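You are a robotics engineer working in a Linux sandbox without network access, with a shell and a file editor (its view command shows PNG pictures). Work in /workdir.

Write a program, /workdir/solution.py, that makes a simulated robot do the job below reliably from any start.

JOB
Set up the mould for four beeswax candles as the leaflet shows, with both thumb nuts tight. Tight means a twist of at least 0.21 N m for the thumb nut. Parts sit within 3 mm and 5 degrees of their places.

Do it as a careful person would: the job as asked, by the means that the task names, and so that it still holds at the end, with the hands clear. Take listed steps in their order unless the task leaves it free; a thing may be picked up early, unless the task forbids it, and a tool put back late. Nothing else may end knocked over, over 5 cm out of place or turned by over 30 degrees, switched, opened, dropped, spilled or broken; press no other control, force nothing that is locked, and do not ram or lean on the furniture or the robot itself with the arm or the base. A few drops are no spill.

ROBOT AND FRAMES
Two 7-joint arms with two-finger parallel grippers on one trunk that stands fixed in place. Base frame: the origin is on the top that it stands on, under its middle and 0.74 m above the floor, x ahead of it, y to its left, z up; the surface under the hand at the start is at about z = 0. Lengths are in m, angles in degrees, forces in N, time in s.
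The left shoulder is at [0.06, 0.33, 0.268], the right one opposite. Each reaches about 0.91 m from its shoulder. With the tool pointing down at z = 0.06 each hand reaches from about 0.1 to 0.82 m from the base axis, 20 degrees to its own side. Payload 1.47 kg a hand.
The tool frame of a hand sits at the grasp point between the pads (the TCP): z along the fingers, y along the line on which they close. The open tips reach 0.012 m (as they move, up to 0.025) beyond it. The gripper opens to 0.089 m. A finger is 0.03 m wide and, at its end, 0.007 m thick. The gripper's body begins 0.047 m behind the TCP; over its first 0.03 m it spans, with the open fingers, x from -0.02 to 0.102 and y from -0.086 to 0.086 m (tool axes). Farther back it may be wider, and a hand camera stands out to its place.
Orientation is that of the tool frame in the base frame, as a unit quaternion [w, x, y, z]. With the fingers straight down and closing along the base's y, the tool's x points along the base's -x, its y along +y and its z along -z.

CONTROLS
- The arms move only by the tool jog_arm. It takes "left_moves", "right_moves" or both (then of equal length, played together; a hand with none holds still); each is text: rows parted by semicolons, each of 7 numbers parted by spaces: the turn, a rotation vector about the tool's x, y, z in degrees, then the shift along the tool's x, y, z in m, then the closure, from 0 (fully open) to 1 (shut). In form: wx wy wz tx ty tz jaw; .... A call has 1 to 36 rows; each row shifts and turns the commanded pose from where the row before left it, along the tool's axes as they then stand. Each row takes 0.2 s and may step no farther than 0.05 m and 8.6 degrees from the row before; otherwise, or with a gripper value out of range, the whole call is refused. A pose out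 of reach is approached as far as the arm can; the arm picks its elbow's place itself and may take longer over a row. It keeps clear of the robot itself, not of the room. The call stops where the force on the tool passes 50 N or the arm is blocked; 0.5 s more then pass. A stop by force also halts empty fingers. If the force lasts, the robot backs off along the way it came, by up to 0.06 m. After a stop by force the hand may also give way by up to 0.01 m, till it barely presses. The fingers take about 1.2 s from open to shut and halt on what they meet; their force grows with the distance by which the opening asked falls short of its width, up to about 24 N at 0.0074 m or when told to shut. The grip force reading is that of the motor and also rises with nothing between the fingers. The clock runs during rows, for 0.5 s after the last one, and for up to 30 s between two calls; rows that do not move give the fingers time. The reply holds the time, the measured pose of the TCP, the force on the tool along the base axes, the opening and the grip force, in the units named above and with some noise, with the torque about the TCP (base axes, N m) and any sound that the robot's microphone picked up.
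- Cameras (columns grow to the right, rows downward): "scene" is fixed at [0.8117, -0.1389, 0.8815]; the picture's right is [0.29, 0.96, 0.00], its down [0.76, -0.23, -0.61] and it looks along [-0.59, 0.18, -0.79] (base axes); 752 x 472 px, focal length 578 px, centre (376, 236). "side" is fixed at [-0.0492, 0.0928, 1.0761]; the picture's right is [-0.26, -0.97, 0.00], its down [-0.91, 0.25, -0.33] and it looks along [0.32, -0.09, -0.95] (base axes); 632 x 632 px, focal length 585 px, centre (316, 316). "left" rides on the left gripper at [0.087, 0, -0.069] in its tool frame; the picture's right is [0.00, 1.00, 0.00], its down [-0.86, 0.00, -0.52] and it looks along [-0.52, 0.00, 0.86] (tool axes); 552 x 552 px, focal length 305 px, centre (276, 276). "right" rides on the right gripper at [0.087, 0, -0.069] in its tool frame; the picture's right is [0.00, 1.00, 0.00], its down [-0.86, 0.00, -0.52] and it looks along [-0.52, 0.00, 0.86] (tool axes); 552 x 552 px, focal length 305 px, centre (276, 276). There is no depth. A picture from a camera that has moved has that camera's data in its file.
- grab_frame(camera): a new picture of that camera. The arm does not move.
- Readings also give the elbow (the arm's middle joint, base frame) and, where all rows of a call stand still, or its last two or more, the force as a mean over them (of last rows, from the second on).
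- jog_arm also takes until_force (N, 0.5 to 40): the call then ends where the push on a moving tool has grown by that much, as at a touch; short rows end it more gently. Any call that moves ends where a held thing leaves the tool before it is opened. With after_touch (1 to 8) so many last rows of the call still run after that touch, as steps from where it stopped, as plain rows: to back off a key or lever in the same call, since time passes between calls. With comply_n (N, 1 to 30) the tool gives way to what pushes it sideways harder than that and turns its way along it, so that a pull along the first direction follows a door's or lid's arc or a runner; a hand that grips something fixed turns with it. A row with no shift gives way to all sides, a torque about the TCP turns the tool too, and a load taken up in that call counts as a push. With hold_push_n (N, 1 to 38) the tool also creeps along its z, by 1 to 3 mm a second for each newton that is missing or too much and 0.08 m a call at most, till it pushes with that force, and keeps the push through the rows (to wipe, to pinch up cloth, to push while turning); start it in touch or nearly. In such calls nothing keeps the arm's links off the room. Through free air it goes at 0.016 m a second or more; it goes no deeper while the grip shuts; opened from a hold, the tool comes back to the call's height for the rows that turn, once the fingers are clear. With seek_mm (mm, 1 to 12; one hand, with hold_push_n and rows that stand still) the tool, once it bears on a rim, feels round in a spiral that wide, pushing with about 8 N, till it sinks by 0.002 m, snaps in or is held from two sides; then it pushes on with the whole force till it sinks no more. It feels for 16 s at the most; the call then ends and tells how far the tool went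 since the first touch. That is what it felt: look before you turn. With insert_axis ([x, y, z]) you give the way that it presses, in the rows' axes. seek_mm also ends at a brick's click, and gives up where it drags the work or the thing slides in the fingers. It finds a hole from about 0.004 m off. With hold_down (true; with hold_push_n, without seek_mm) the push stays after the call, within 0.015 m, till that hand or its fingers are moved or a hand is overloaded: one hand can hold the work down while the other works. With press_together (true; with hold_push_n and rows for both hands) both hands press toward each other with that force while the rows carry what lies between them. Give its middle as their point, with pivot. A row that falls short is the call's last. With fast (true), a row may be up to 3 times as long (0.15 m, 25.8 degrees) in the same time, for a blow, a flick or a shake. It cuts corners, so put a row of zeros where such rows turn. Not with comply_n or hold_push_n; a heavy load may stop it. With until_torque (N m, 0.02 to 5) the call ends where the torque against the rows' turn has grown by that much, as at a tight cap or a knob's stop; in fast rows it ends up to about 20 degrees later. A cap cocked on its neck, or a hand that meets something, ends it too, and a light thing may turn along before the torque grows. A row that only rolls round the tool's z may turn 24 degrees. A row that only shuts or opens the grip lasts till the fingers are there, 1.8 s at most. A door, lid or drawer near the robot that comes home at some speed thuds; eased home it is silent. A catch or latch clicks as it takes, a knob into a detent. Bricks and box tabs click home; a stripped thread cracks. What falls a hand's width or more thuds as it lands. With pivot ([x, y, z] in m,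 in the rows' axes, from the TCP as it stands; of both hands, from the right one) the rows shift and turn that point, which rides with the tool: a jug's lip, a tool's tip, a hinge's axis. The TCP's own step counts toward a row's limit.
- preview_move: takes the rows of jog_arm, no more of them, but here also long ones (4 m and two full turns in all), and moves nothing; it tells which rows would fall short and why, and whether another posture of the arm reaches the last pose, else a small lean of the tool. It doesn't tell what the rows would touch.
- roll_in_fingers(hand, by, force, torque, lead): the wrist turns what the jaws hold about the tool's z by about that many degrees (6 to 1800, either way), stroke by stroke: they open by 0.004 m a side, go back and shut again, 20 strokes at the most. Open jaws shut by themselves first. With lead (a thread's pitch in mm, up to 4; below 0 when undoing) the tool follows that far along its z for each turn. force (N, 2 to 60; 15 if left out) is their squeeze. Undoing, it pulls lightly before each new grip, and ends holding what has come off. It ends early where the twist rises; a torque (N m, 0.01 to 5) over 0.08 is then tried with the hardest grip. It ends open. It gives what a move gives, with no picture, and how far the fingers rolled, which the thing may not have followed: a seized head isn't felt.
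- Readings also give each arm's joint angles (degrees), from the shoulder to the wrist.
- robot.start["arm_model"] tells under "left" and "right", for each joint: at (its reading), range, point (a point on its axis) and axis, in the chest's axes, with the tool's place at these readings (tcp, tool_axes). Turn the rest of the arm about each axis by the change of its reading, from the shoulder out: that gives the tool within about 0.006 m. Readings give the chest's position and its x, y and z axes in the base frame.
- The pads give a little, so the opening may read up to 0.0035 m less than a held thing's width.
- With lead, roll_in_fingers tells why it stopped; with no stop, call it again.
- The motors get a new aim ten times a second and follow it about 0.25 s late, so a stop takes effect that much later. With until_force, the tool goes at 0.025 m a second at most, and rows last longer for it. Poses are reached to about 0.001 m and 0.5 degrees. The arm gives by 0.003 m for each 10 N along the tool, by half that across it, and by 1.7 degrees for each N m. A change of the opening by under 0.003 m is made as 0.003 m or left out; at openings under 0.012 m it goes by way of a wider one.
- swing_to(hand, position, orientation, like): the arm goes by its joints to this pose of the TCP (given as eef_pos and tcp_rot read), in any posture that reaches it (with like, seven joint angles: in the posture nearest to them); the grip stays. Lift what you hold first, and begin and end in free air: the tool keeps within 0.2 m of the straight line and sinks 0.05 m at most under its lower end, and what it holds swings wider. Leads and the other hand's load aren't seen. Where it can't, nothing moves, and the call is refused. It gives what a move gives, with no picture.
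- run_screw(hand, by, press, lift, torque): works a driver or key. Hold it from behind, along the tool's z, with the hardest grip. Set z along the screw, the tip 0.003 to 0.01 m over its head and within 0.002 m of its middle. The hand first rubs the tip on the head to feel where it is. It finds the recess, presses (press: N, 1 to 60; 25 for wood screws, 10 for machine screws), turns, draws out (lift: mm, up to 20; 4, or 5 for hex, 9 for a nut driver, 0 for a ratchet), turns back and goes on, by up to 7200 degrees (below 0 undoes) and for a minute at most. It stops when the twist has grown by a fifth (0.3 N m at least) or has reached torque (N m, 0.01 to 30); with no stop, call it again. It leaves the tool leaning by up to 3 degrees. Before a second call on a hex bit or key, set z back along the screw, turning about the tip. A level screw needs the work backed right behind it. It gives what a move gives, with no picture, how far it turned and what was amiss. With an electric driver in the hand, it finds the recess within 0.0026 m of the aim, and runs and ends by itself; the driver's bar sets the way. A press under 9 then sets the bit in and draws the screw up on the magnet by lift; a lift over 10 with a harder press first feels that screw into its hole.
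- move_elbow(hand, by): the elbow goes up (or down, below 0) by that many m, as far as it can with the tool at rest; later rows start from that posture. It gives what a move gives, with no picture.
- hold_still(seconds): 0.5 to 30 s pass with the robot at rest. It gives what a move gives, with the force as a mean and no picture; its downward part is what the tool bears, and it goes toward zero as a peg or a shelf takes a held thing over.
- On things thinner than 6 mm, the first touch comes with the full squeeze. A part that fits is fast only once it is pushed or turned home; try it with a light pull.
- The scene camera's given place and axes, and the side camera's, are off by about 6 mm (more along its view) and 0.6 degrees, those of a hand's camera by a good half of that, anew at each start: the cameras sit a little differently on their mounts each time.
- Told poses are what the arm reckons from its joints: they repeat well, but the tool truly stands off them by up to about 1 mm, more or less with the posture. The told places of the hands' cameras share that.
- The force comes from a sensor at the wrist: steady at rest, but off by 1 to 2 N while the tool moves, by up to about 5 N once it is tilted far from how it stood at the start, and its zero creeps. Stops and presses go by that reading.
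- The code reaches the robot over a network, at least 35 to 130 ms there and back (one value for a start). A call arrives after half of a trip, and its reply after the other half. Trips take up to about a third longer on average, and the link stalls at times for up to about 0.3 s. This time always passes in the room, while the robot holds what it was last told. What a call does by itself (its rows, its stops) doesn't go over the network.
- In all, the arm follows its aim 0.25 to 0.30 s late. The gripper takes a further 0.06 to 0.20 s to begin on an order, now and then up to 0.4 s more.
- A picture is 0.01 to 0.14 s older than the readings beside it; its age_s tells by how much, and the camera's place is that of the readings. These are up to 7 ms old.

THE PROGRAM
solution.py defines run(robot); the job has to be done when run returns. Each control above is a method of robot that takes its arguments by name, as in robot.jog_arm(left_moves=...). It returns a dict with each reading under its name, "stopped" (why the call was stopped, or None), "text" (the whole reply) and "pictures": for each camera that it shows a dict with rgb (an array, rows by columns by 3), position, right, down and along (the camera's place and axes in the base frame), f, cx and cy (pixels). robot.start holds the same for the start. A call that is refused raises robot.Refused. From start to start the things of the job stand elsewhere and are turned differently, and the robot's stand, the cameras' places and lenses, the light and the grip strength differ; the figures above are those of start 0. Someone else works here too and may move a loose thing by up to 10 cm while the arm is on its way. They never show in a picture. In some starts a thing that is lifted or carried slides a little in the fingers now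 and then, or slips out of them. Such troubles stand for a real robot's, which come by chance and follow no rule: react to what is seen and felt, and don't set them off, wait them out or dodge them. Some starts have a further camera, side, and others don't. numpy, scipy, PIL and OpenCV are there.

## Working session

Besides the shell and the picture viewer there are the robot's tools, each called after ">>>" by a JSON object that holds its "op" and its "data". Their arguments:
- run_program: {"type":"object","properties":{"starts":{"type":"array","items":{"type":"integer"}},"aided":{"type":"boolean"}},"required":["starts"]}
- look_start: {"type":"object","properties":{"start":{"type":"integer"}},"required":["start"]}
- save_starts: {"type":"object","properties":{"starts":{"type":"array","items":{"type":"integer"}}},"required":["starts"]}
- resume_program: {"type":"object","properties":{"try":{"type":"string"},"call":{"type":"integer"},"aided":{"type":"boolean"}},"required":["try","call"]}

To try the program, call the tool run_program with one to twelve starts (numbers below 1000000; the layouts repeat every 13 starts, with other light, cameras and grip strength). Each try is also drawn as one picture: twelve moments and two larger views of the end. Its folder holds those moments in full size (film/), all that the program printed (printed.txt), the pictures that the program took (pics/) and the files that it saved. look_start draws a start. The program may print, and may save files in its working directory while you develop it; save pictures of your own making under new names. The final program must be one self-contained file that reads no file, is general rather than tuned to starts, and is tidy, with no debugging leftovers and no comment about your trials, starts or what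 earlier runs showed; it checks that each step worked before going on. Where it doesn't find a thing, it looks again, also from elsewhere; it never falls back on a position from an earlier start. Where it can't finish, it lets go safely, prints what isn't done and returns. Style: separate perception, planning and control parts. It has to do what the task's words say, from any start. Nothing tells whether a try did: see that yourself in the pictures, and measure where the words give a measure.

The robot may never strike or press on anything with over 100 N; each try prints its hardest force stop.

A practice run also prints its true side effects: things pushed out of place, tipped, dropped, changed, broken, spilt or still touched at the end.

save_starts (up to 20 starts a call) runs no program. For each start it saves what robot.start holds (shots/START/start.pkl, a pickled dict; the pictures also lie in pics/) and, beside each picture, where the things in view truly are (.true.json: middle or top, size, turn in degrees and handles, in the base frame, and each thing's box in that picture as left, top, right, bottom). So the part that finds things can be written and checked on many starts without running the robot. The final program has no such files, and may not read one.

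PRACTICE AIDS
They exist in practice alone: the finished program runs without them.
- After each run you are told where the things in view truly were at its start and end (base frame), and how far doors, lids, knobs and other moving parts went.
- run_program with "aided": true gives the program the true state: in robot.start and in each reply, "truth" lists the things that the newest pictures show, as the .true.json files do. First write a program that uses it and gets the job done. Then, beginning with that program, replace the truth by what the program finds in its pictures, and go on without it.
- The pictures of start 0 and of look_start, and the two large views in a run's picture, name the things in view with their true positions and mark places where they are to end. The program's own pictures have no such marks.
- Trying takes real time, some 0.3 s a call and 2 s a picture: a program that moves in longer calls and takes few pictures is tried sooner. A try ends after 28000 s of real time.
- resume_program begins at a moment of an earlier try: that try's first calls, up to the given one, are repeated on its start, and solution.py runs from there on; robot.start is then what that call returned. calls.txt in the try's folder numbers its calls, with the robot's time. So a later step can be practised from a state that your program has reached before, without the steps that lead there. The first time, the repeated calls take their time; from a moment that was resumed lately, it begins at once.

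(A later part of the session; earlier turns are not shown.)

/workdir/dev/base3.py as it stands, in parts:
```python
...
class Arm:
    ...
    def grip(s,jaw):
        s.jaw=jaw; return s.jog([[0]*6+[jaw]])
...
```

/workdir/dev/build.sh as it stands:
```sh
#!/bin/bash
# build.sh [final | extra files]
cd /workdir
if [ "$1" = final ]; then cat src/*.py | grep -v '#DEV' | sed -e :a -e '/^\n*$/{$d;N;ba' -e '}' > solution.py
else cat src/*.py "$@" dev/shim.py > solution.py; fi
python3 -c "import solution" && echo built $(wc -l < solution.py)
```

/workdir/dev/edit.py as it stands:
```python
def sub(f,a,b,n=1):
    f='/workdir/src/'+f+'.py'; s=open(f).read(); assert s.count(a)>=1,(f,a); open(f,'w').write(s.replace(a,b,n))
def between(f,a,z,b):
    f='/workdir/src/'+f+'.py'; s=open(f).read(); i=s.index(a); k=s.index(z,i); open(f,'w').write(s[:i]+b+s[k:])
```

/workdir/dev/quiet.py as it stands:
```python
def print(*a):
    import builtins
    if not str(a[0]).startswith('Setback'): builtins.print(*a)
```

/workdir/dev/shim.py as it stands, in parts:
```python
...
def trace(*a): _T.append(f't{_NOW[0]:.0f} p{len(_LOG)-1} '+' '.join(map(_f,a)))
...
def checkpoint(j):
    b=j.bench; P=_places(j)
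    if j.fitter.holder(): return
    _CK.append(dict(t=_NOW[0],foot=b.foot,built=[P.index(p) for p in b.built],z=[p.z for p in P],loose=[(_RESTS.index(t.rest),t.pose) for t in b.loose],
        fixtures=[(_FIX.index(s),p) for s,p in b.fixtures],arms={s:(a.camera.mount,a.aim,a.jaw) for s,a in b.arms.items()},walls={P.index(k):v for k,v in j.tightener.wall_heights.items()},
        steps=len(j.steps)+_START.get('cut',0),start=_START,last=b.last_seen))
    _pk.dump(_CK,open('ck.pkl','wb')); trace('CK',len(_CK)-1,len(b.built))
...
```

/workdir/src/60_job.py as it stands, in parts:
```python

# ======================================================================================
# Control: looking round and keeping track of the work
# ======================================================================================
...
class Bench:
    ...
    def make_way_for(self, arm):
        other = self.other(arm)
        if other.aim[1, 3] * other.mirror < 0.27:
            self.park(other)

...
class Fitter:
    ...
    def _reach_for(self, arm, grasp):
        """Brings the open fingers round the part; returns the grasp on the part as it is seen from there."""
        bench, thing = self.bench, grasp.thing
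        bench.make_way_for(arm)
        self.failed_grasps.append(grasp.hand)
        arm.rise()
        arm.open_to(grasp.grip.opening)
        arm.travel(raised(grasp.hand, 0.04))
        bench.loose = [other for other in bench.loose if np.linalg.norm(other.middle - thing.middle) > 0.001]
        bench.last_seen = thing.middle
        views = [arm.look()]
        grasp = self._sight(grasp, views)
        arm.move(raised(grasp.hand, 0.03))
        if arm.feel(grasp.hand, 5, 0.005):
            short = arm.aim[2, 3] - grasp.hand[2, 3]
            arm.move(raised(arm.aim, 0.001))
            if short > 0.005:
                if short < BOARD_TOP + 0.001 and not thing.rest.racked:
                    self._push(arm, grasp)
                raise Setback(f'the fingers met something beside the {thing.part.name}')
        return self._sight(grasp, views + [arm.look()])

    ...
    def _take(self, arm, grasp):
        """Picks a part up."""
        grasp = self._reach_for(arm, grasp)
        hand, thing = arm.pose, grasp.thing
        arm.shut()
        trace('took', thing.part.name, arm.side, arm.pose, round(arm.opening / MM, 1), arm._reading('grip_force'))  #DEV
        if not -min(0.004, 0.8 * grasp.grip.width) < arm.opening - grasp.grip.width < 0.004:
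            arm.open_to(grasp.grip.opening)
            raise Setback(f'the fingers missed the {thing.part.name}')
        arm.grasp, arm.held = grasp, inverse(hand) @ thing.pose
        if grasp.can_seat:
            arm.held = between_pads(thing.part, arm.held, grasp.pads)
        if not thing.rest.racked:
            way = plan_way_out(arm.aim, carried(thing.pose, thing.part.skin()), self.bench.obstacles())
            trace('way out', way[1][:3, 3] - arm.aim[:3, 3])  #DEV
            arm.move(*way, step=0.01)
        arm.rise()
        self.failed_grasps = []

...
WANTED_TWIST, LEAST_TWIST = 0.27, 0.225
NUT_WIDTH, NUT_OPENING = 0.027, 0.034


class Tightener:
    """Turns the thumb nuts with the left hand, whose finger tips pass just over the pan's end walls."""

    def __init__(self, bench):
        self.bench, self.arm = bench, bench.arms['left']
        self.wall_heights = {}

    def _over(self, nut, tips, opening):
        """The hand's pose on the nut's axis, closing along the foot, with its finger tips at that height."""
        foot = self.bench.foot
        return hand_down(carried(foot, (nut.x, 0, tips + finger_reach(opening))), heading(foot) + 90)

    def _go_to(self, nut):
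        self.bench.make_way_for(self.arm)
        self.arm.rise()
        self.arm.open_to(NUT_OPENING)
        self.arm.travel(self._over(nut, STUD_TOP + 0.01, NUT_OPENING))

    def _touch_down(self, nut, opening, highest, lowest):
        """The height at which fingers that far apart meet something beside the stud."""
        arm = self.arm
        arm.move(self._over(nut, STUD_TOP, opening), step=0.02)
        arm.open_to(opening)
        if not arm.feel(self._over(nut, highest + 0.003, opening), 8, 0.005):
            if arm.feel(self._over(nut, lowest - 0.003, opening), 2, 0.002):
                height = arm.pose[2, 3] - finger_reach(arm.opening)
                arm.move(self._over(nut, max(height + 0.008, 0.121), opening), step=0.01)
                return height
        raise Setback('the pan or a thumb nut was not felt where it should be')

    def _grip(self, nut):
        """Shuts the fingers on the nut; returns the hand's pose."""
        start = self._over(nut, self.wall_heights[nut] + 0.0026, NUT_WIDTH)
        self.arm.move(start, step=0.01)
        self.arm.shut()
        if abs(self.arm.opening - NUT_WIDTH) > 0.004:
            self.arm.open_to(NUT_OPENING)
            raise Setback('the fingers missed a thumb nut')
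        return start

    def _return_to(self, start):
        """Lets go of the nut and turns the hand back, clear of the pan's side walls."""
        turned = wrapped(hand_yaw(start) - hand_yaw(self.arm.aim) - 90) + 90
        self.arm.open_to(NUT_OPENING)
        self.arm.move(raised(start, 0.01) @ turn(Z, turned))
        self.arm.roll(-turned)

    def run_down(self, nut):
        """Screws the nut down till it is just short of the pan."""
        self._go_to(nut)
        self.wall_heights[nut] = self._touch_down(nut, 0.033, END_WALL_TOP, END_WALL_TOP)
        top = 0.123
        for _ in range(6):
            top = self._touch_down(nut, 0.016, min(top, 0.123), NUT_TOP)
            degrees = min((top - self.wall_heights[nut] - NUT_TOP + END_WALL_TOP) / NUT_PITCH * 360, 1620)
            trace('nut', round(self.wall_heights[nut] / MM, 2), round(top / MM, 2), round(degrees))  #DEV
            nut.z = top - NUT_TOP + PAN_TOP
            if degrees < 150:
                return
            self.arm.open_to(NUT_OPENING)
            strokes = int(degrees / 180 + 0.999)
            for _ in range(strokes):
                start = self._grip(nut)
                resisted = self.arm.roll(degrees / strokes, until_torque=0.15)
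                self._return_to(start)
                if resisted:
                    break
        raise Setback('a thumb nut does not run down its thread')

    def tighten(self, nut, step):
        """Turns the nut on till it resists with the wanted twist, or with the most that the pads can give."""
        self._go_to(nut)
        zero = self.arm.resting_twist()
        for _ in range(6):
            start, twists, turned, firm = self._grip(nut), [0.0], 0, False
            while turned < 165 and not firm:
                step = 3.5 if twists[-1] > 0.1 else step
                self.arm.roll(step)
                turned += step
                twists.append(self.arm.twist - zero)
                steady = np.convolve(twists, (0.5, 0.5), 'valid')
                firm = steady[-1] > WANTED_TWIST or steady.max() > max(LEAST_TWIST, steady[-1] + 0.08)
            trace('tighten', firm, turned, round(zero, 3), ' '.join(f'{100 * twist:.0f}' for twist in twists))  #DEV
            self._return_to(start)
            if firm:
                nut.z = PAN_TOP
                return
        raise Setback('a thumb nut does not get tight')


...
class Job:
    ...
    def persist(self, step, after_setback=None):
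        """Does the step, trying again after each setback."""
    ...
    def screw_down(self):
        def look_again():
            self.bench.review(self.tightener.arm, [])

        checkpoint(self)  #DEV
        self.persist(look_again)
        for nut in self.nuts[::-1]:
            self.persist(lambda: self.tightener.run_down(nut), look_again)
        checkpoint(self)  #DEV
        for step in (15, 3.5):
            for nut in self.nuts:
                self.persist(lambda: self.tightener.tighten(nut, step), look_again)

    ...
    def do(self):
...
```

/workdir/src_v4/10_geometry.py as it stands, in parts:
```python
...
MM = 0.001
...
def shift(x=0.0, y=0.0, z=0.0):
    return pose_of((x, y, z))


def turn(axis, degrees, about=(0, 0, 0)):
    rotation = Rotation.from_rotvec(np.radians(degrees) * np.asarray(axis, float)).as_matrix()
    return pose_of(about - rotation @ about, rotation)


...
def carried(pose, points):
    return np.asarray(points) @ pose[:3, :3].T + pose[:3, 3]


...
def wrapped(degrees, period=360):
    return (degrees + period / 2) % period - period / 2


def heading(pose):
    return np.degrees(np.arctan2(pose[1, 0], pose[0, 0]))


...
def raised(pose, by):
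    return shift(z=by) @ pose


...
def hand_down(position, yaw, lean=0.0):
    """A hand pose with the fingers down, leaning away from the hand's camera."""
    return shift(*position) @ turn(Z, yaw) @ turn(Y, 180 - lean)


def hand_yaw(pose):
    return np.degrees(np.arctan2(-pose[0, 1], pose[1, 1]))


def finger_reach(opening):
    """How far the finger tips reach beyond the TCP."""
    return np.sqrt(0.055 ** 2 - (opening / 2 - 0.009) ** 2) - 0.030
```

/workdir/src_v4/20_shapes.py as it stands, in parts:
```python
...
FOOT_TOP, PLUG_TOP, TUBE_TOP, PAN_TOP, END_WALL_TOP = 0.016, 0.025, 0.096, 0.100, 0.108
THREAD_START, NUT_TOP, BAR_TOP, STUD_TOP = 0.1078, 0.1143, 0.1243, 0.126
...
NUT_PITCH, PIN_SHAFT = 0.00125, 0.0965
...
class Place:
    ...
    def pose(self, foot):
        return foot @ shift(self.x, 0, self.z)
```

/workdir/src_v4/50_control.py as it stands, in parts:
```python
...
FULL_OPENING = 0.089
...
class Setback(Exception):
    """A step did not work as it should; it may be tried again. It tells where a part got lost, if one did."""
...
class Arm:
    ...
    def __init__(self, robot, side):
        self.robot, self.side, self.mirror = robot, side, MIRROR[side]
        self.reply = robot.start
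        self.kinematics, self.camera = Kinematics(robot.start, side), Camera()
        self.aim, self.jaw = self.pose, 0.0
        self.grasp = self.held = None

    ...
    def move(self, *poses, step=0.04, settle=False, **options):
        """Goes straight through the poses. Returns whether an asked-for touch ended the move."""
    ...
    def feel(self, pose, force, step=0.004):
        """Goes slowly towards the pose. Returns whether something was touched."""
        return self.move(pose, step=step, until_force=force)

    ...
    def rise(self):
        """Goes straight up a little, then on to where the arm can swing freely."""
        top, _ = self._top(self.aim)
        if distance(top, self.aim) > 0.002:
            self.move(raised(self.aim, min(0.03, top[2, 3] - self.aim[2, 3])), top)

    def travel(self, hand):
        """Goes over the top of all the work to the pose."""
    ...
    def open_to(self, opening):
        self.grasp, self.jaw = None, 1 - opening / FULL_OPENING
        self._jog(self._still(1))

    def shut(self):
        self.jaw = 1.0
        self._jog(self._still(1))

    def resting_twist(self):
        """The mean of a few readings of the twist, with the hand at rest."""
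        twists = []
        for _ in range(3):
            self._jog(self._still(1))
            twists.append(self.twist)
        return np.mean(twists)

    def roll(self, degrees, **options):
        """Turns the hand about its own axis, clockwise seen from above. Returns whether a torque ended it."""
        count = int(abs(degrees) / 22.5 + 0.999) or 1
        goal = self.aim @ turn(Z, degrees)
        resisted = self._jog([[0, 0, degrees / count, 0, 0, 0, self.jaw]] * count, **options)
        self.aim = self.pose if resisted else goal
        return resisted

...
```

View /workdir/v/a.png

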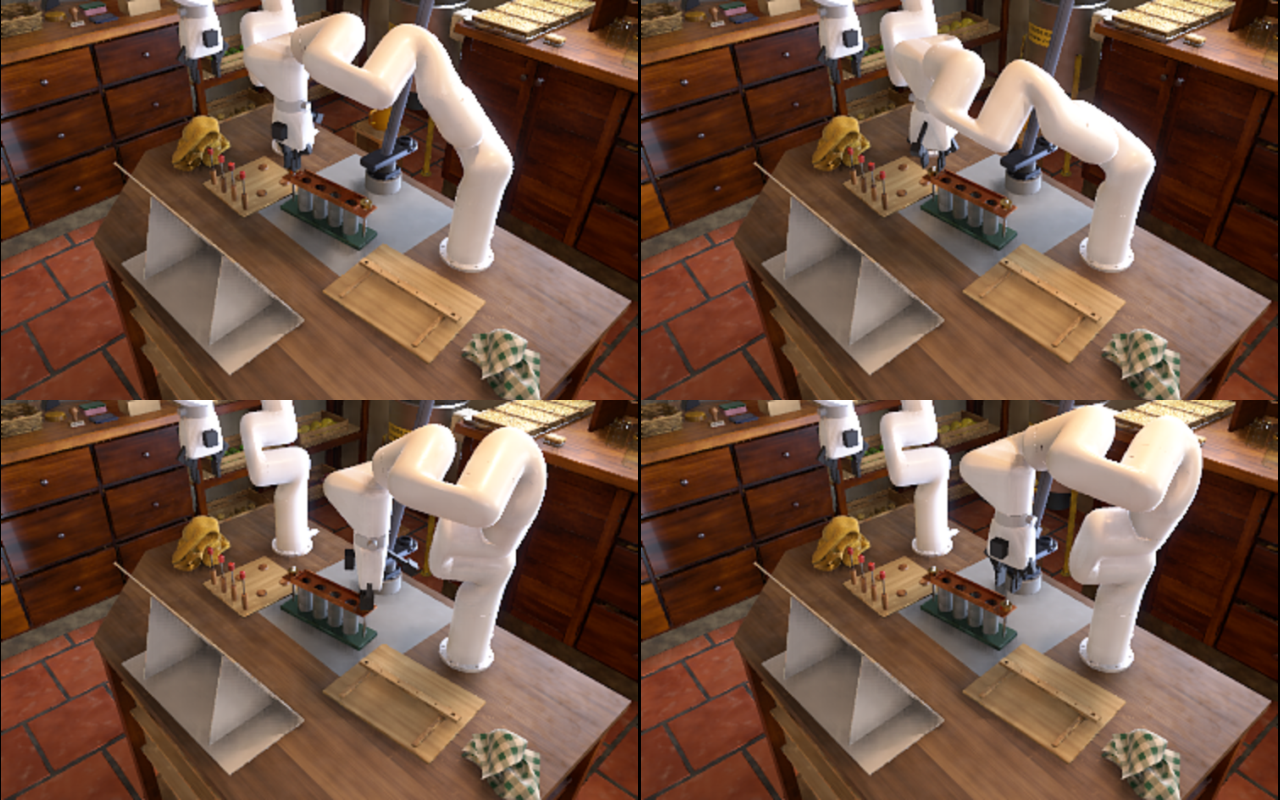

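```bash
cd /workdir; cat dev/ck.py; for r in runs/050_start5[4-9] runs/050_start6[2-5]; do grep tighten $r/trace.txt | head -2 | cut -d' ' -f5- | cut -c1-150; done; sed -n '190,200p;305,312p' runs/050_start61/calls.txt
```

```text
import sys,pickle,re,numpy as np
run,k=sys.argv[1],int(sys.argv[2]); c=pickle.load(open(f'/workdir/runs/{run}/ck.pkl','rb'))[k]
if len(sys.argv)>3: exec(sys.argv[3])
open('/workdir/dev/state.py','w').write(f'\nRESUME={pickle.dumps(c)!r}\n')
print(c['t'],c['built'],c['steps']); print(''.join(l[:90] for l in open(f'/workdir/runs/{run}/calls.txt') if f" {c['t']:.1f}" in l[:30]))
25.5 0.01 0 28 23 20 12
143.5 0.007 0 6 4 8 4 4 9 16 16 8 17 17 18 22 25 14 19 33 36
33.5 0.02 0 4 26 30
104 0.01 0 5 8 3 7 2 20 27 23 25 32
127 0.01 0 2 1 -3 2 2 4 3 21 32 32
97 -0.007 0 6 8 8 10 8 27 27 30
117 -0.017 0 2 2 3 -3 15 12 13 22 16 10 9 2 -2 -10 5 27 32
60.5 -0.02 0 15 17 9 6 0 -5 -6 14 21 23 23 24 30 34
132 0 0 -1 5 5 5 3 17 16 12 7 4 -2 -1 19 17 22 24 30 30
18.5 0.003 0 27 38
40.5 -0.007 0 6 16 25 19 39
109 -0.01 0 4 5 8 11 0 13 -4 5 15 15 15 -1 -3 13 2 17 29 29
44 -0.003 0 5 17 21 23 27 38
135.5 -0.01 0 2 2 4 10 8 12 9 14 3 11 16 18 11 19 21 20 23 26 29
22 0.017 0 22 26 29
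18.5 0.01 0 29 30
44 0.013 0 1 17 21 27 26 39
143.5 0.01 0 7 1 0 7 7 10 15 12 17 12 17 19 23 21 26 27 26 31
78.5 0.03 0 -2 -2 7 10 35 40
84.5 0.023 0 6 7 9 15 20 20 24 26 22 32 33
190 272.0 s swing_to
191 273.2 s jog_arm
192 273.3 s grab_frame
193 274.4 s jog_arm
194 275.2 s jog_arm
195 276.8 s jog_arm
196 278.5 s jog_arm
197 280.0 s jog_arm
198 281.4 s jog_arm
199 281.5 s grab_frame
200 283.2 s jog_arm
305 433.0 s jog_arm
306 434.7 s jog_arm
307 435.5 s jog_arm
308 436.5 s jog_arm
309 437.8 s jog_arm
310 440.4 s swing_to
311 441.6 s jog_arm
312 442.4 s jog_arm
```

```bash
cd /workdir; cat > /tmp/e.py <<'EOF'
exec(open('/workdir/dev/edit.py').read())
between('60_job','class Tightener:','''# ======================================================================================
# The job''','''class Tightener:
    """Turns the thumb nuts with the left hand, whose finger tips pass just over the pan's end walls."""

    def __init__(self, bench):
        self.bench, self.arm = bench, bench.arms['left']

    def _over(self, nut, tips, opening):
        """The hand's pose on the nut's axis, closing along the foot, with its finger tips at that height."""
        foot = self.bench.foot
        return hand_down(carried(foot, (nut.x, 0, tips + finger_reach(opening))), heading(foot) + 90)

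    def _go_to(self, nut):
        self.bench.make_way_for(self.arm)
        self.arm.rise()
        self.arm.open_to(NUT_OPENING)
        self.arm.travel(self._over(nut, STUD_TOP + 0.01, NUT_OPENING))

    def _touch_down(self, nut, opening, highest, lowest):
        """The height at which fingers that far apart meet something beside the stud."""
        arm = self.arm
        arm.move(self._over(nut, STUD_TOP, opening), step=0.02)
        arm.open_to(opening)
        if not arm.feel(self._over(nut, highest + 0.003, opening), 8, 0.005):
            if arm.feel(self._over(nut, lowest - 0.003, opening), 2, 0.002):
                height = arm.pose[2, 3] - finger_reach(arm.opening)
                arm.move(self._over(nut, max(height + 0.008, 0.121), opening), step=0.01)
                return height
        raise Setback('the pan or a thumb nut was not felt where it should be')

    def _feel_wall(self, nut):
        """The height of the pan's end wall beside the nut."""
        return self._touch_down(nut, NUT_OPENING - 0.001, END_WALL_TOP + 0.003, END_WALL_TOP)

    def _grip(self, nut, wall):
        """Shuts the fingers on the nut; returns the hand's pose."""
        start = self._over(nut, wall + 0.0026, NUT_WIDTH)
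        self.arm.move(start, step=0.01)
        self.arm.shut()
        if abs(self.arm.opening - NUT_WIDTH) > 0.004:
            raise Setback('the fingers missed a thumb nut')
        return start

    def _return_to(self, start):
        """Lets go of the nut and turns the hand back, clear of the pan's side walls."""
        turned = wrapped(hand_yaw(start) - hand_yaw(self.arm.aim) - 90) + 90
        self.arm.open_to(NUT_OPENING)
        self.arm.move(raised(start, 0.01) @ turn(Z, turned))
        self.arm.roll(-turned)

    def run_down(self, nut, gap):
        """Screws the nut down till it is about that gap short of the pan."""
        self._go_to(nut)
        wall, top = self._feel_wall(nut), 0.123
        for _ in range(6):
            top = self._touch_down(nut, 0.016, min(top, 0.123), NUT_TOP)
            degrees = min((top - wall - gap - NUT_TOP + END_WALL_TOP) / NUT_PITCH * 360, 1620)
            trace('nut', round(wall / MM, 2), round(top / MM, 2), round(degrees))  #DEV
            nut.z = top - NUT_TOP + PAN_TOP
            if degrees < 150:
                return
            self.arm.open_to(NUT_OPENING)
            strokes = int(degrees / 180 + 0.999)
            for _ in range(strokes):
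                start = self._grip(nut, wall)
                resisted = self.arm.roll(degrees / strokes, until_torque=0.15)
                self._return_to(start)
                if resisted:
                    break
        raise Setback('a thumb nut does not run down its thread')

    def tighten(self, nut, step):
        """Turns the nut on till it resists with the wanted twist, or with the most that the pads can give."""
        self._go_to(nut)
        zero = self.arm.resting_twist()
        for _ in range(6):
            wall = self._feel_wall(nut)
            start, twists, turned, firm = self._grip(nut, wall), [0.0], 0, False
            while turned < 165 and not firm:
                step = 3.5 if twists[-1] > 0.1 else step
                self.arm.roll(step)
                turned += step
                twists.append(self.arm.twist - zero)
                steady = np.convolve(twists, (0.5, 0.5), 'valid')
                firm = steady[-1] > WANTED_TWIST or steady.max() > max(LEAST_TWIST, steady[-1] + 0.08)
            trace('tighten', round(wall / MM, 1), firm, turned, round(zero, 3), ' '.join(f'{100 * twist:.0f}' for twist in twists))  #DEV
            self._return_to(start)
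            if firm:
                nut.z = PAN_TOP
                return
        raise Setback('a thumb nut does not get tight')


''')
sub('60_job','''        for nut in self.nuts[::-1]:
            self.persist(lambda: self.tightener.run_down(nut), look_again)
        checkpoint(self)  #DEV
        for step in (15, 3.5):
            for nut in self.nuts:
''','''        for nut, gap in zip(self.nuts[::-1], (FIRST_NUT_GAP, 0)):
            self.persist(lambda: self.tightener.run_down(nut, gap), look_again)
        checkpoint(self)  #DEV
        for step in (15, 3.5):
            for nut in self.nuts[::-1]:
''')
sub('60_job','''NUT_WIDTH, NUT_OPENING = 0.027, 0.034
''','''NUT_WIDTH, NUT_OPENING = 0.027, 0.034
# A nut bears on the pan outside the tubes, so it would lever the far end up before the other nut holds that down.
FIRST_NUT_GAP = 0.0007
''')
sub('50_control','''        self.aim, self.jaw = self.pose, 0.0
''','''        self.aim, self.jaw, self.last_opening = self.pose, 0.0, FULL_OPENING
''')
sub('50_control','''        """Goes straight up a little, then on to where the arm can swing freely."""
''','''        """Goes straight up a little, then on to where the arm can swing freely. A grip that has failed is opened first."""
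        if self.jaw == 1 and not self.grasp:
            self.open_to(self.last_opening)
''')
sub('50_control','''        self.grasp, self.jaw = None, 1 - opening / FULL_OPENING
''','''        self.grasp, self.jaw, self.last_opening = None, 1 - opening / FULL_OPENING, opening
''')
sub('60_job','''            arm.open_to(grasp.grip.opening)
            raise Setback(f'the fingers missed''','''            raise Setback(f'the fingers missed''')
EOF
python3 /tmp/e.py
sed -i 's/,walls={P.index(k):v for k,v in j.tightener.wall_heights.items()}//; s/j.tightener.wall_heights={P\[k\]:v for k,v in c\[.walls.\].items()}; //' dev/shim.py; grep -c wall dev/shim.py
python3 dev/ck.py 050_start61 7
cat > dev/f.py <<'EOF'
def experiment(j,robot):
    b=j.bench; t=j.tightener; a=t.arm
    for arm in b.arms.values(): arm.aim=arm.pose
    a.jaw=1-NUT_OPENING/FULL_OPENING; a.last_opening=NUT_OPENING
    b.foot=b.foot@shift(-0.0004,0.0004)@turn(Z,0.4)
    for nut in (j.nuts[0],j.nuts[1]):
        t._go_to(nut)
        for k in range(2): trace('WALL',nut.x,round(t._touch_down(nut,0.033,0.113,END_WALL_TOP)/MM,2))
    j.nuts[1].z=0.1
    j.steps=j.steps[-4:-3]; j.do()
EOF
dev/build.sh dev/quiet.py dev/state.py dev/f.py; grep -n "def views_from" -A8 src/60_job.py
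```

```text
0
281.4 [0, 1, 2, 3, 4, 5, 6] 4
198 281.4 s jog_arm

built 2015
42:    def views_from(self, arm, poses):
43-        """Pictures from these poses of the empty hand; one that is out of reach is left out."""
44-        self.make_way_for(arm)
45-        arm.rise()
46-        if arm.jaw:
47-            arm.open_to(FULL_OPENING)
48-        views = []
49-        for pose in poses:
50-            try:
```

>>> {"op": "resume_program", "data": {"try": "050_start61", "call": 310}}

```text
start 61: the program ran to its end; ended at 940 s after 487 calls; force stops 0; side effects: none; picture: runs/051_start61/film.png
truly, at the start (base frame, m): mould foot middle [0.23, 0.023, 0.063], turned -81.0 degrees; mould tube middle [0.208, -0.18, 0.048], turned -90.0 degrees; wick pin middle [0.358, -0.156, 0.065], turned -90.0 degrees; mould tube middle [0.208, -0.28, 0.048], turned -90.0 degrees; wick pin middle [0.358, -0.206, 0.065], turned -90.0 degrees; mould tube middle [0.288, -0.18, 0.048], turned -90.0 degrees; wick pin middle [0.357, -0.255, 0.065], turned -90.0 degrees; mould tube middle [0.288, -0.28, 0.048], turned -90.0 degrees; wick pin middle [0.357, -0.306, 0.065], turned -90.0 degrees; pouring pan middle [0.339, 0.333, 0.025], turned -84.0 degrees; wick bar middle [0.267, 0.325, 0.021], turned -84.0 degrees; thumb nut middle [0.202, 0.369, 0.015], turned -84.0 degrees; thumb nut middle [0.212, 0.27, 0.015], turned -84.0 degrees; mould tube board middle [0.273, -0.23, 0.027], turned -90.0 degrees; mould leaflet middle [0.59, 0.029, 0.133], turned -87.0 degrees; mould pan board middle [0.279, 0.327, 0.008], turned -84.0 degrees
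truly, at the end (base frame, m): mould foot middle [0.228, 0.023, 0.063], turned -80.0 degrees; mould tube middle [0.233, 0.0, 0.056], turned 144.0 degrees; wick pin middle [0.358, -0.156, 0.065], turned -90.0 degrees; mould tube middle [0.241, -0.047, 0.056], turned 173.0 degrees; wick pin middle [0.358, -0.206, 0.065], turned -90.0 degrees; mould tube middle [0.217, 0.095, 0.056], turned 151.0 degrees; wick pin middle [0.357, -0.255, 0.065], turned -90.0 degrees; mould tube middle [0.225, 0.048, 0.056], turned 176.0 degrees; wick pin middle [0.357, -0.306, 0.065], turned -90.0 degrees; pouring pan middle [0.229, 0.024, 0.105], turned -80.0 degrees; wick bar middle [0.267, 0.325, 0.021], turned -84.0 degrees; thumb nut middle [0.248, -0.089, 0.107], turned 157.0 degrees; thumb nut middle [0.209, 0.136, 0.107], turned 70.0 degrees; yellow t-shirt middle [0.287, -0.485, 0.033], its own corners (two of the hem, then the upper outer ends) [[0.29, -0.551, 0.002], [0.292, -0.495, 0.001], [0.385, -0.457, 0.001], [0.209, -0.543, 0.006]], the middle of its top edge [0.293, -0.403, 0.002], 20% lying open; mould pan board middle [0.279, 0.327, 0.008], turned -84.0 degrees; mould tube board middle [0.273, -0.23, 0.027], turned -90.0 degrees
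The mould is set up.
end t 940.4
```

```bash
cd /workdir; cat runs/051_start61/trace.txt | grep -v " miss " | cut -c1-230
```

```text
t448 p-1 WALL -0.114 111.5
t453 p-1 WALL -0.114 111.5
t465 p-1 WALL 0.114 108.2
t470 p-1 WALL 0.114 107.9
t470 p-1 CK 0 7
t481 p1 mould <0.7 -0.7 0.0|0.0 0.0 0.3> 0.82
t498 p1 nut 108.3 114.4 -269
t514 p1 nut 111.3 121.8 1199
t584 p1 nut 111.3 117.6 -11
t584 p1 CK 1 7
t602 p1 tighten 108.1 True 18.5 0.017 0 36 32
t657 p1 tighten 111.4 False 165.5 0.02 0 12 8 6 8 7 6 6 9 8 6 6 6 5 7 10 6 5 7 7 6 5 7 9 5 7 7 9 9 3 6 7 7 7 8 9 6 8 9 9 12 8 10 8 7
t710 p1 tighten 110.9 False 168 0.02 0 10 7 4 -5 5 9 8 6 6 6 6 17 12 10 9 9 8 9 9 6 10 9 9 9 8 13 13 11 11 11 9 9 9 10 10 9 10 13 15 14 15 12 8 9 9 9 12 9
t761 p1 tighten 110.9 False 168 0.02 0 10 16 6 18 14 20 15 9 11 11 10 11 12 10 11 21 8 15 18 17 11 12 11 12 11 12 15 16 16 20 16 19 17 5 9 8 8 8 8 10 10 11 13 11 9 10 11 10
t813 p1 tighten 109.8 False 168 0.02 0 13 9 10 11 11 9 12 12 11 12 10 13 10 9 7 1 -9 9 10 10 10 10 9 10 6 5 15 12 11 12 12 11 13 11 11 16 12 11 13 13 14 14 11 10 14 15 12 14
t865 p1 tighten 109.5 False 168 0.02 0 16 14 15 12 14 14 8 17 13 7 17 14 17 20 2 3 17 19 21 4 15 22 11 21 17 18 18 22 18 20 15 20 20 21 22 22 20 22 21 20 19 23 23 21 19 20 22 22
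t886 p1 tighten 108.7 True 38.5 0.02 0 8 4 -5 6 26 24 26 24 12 25 30
t908 p1 tighten 108.4 True 14 0.037 0 0 -8 20 49
t932 p1 tighten 108.5 True 17.5 0.03 0 27 20 23 27 28
```

```bash
cd /workdir; cp -r src src_v5; dev/build.sh dev/quiet.py
```

```text
built 2003
```

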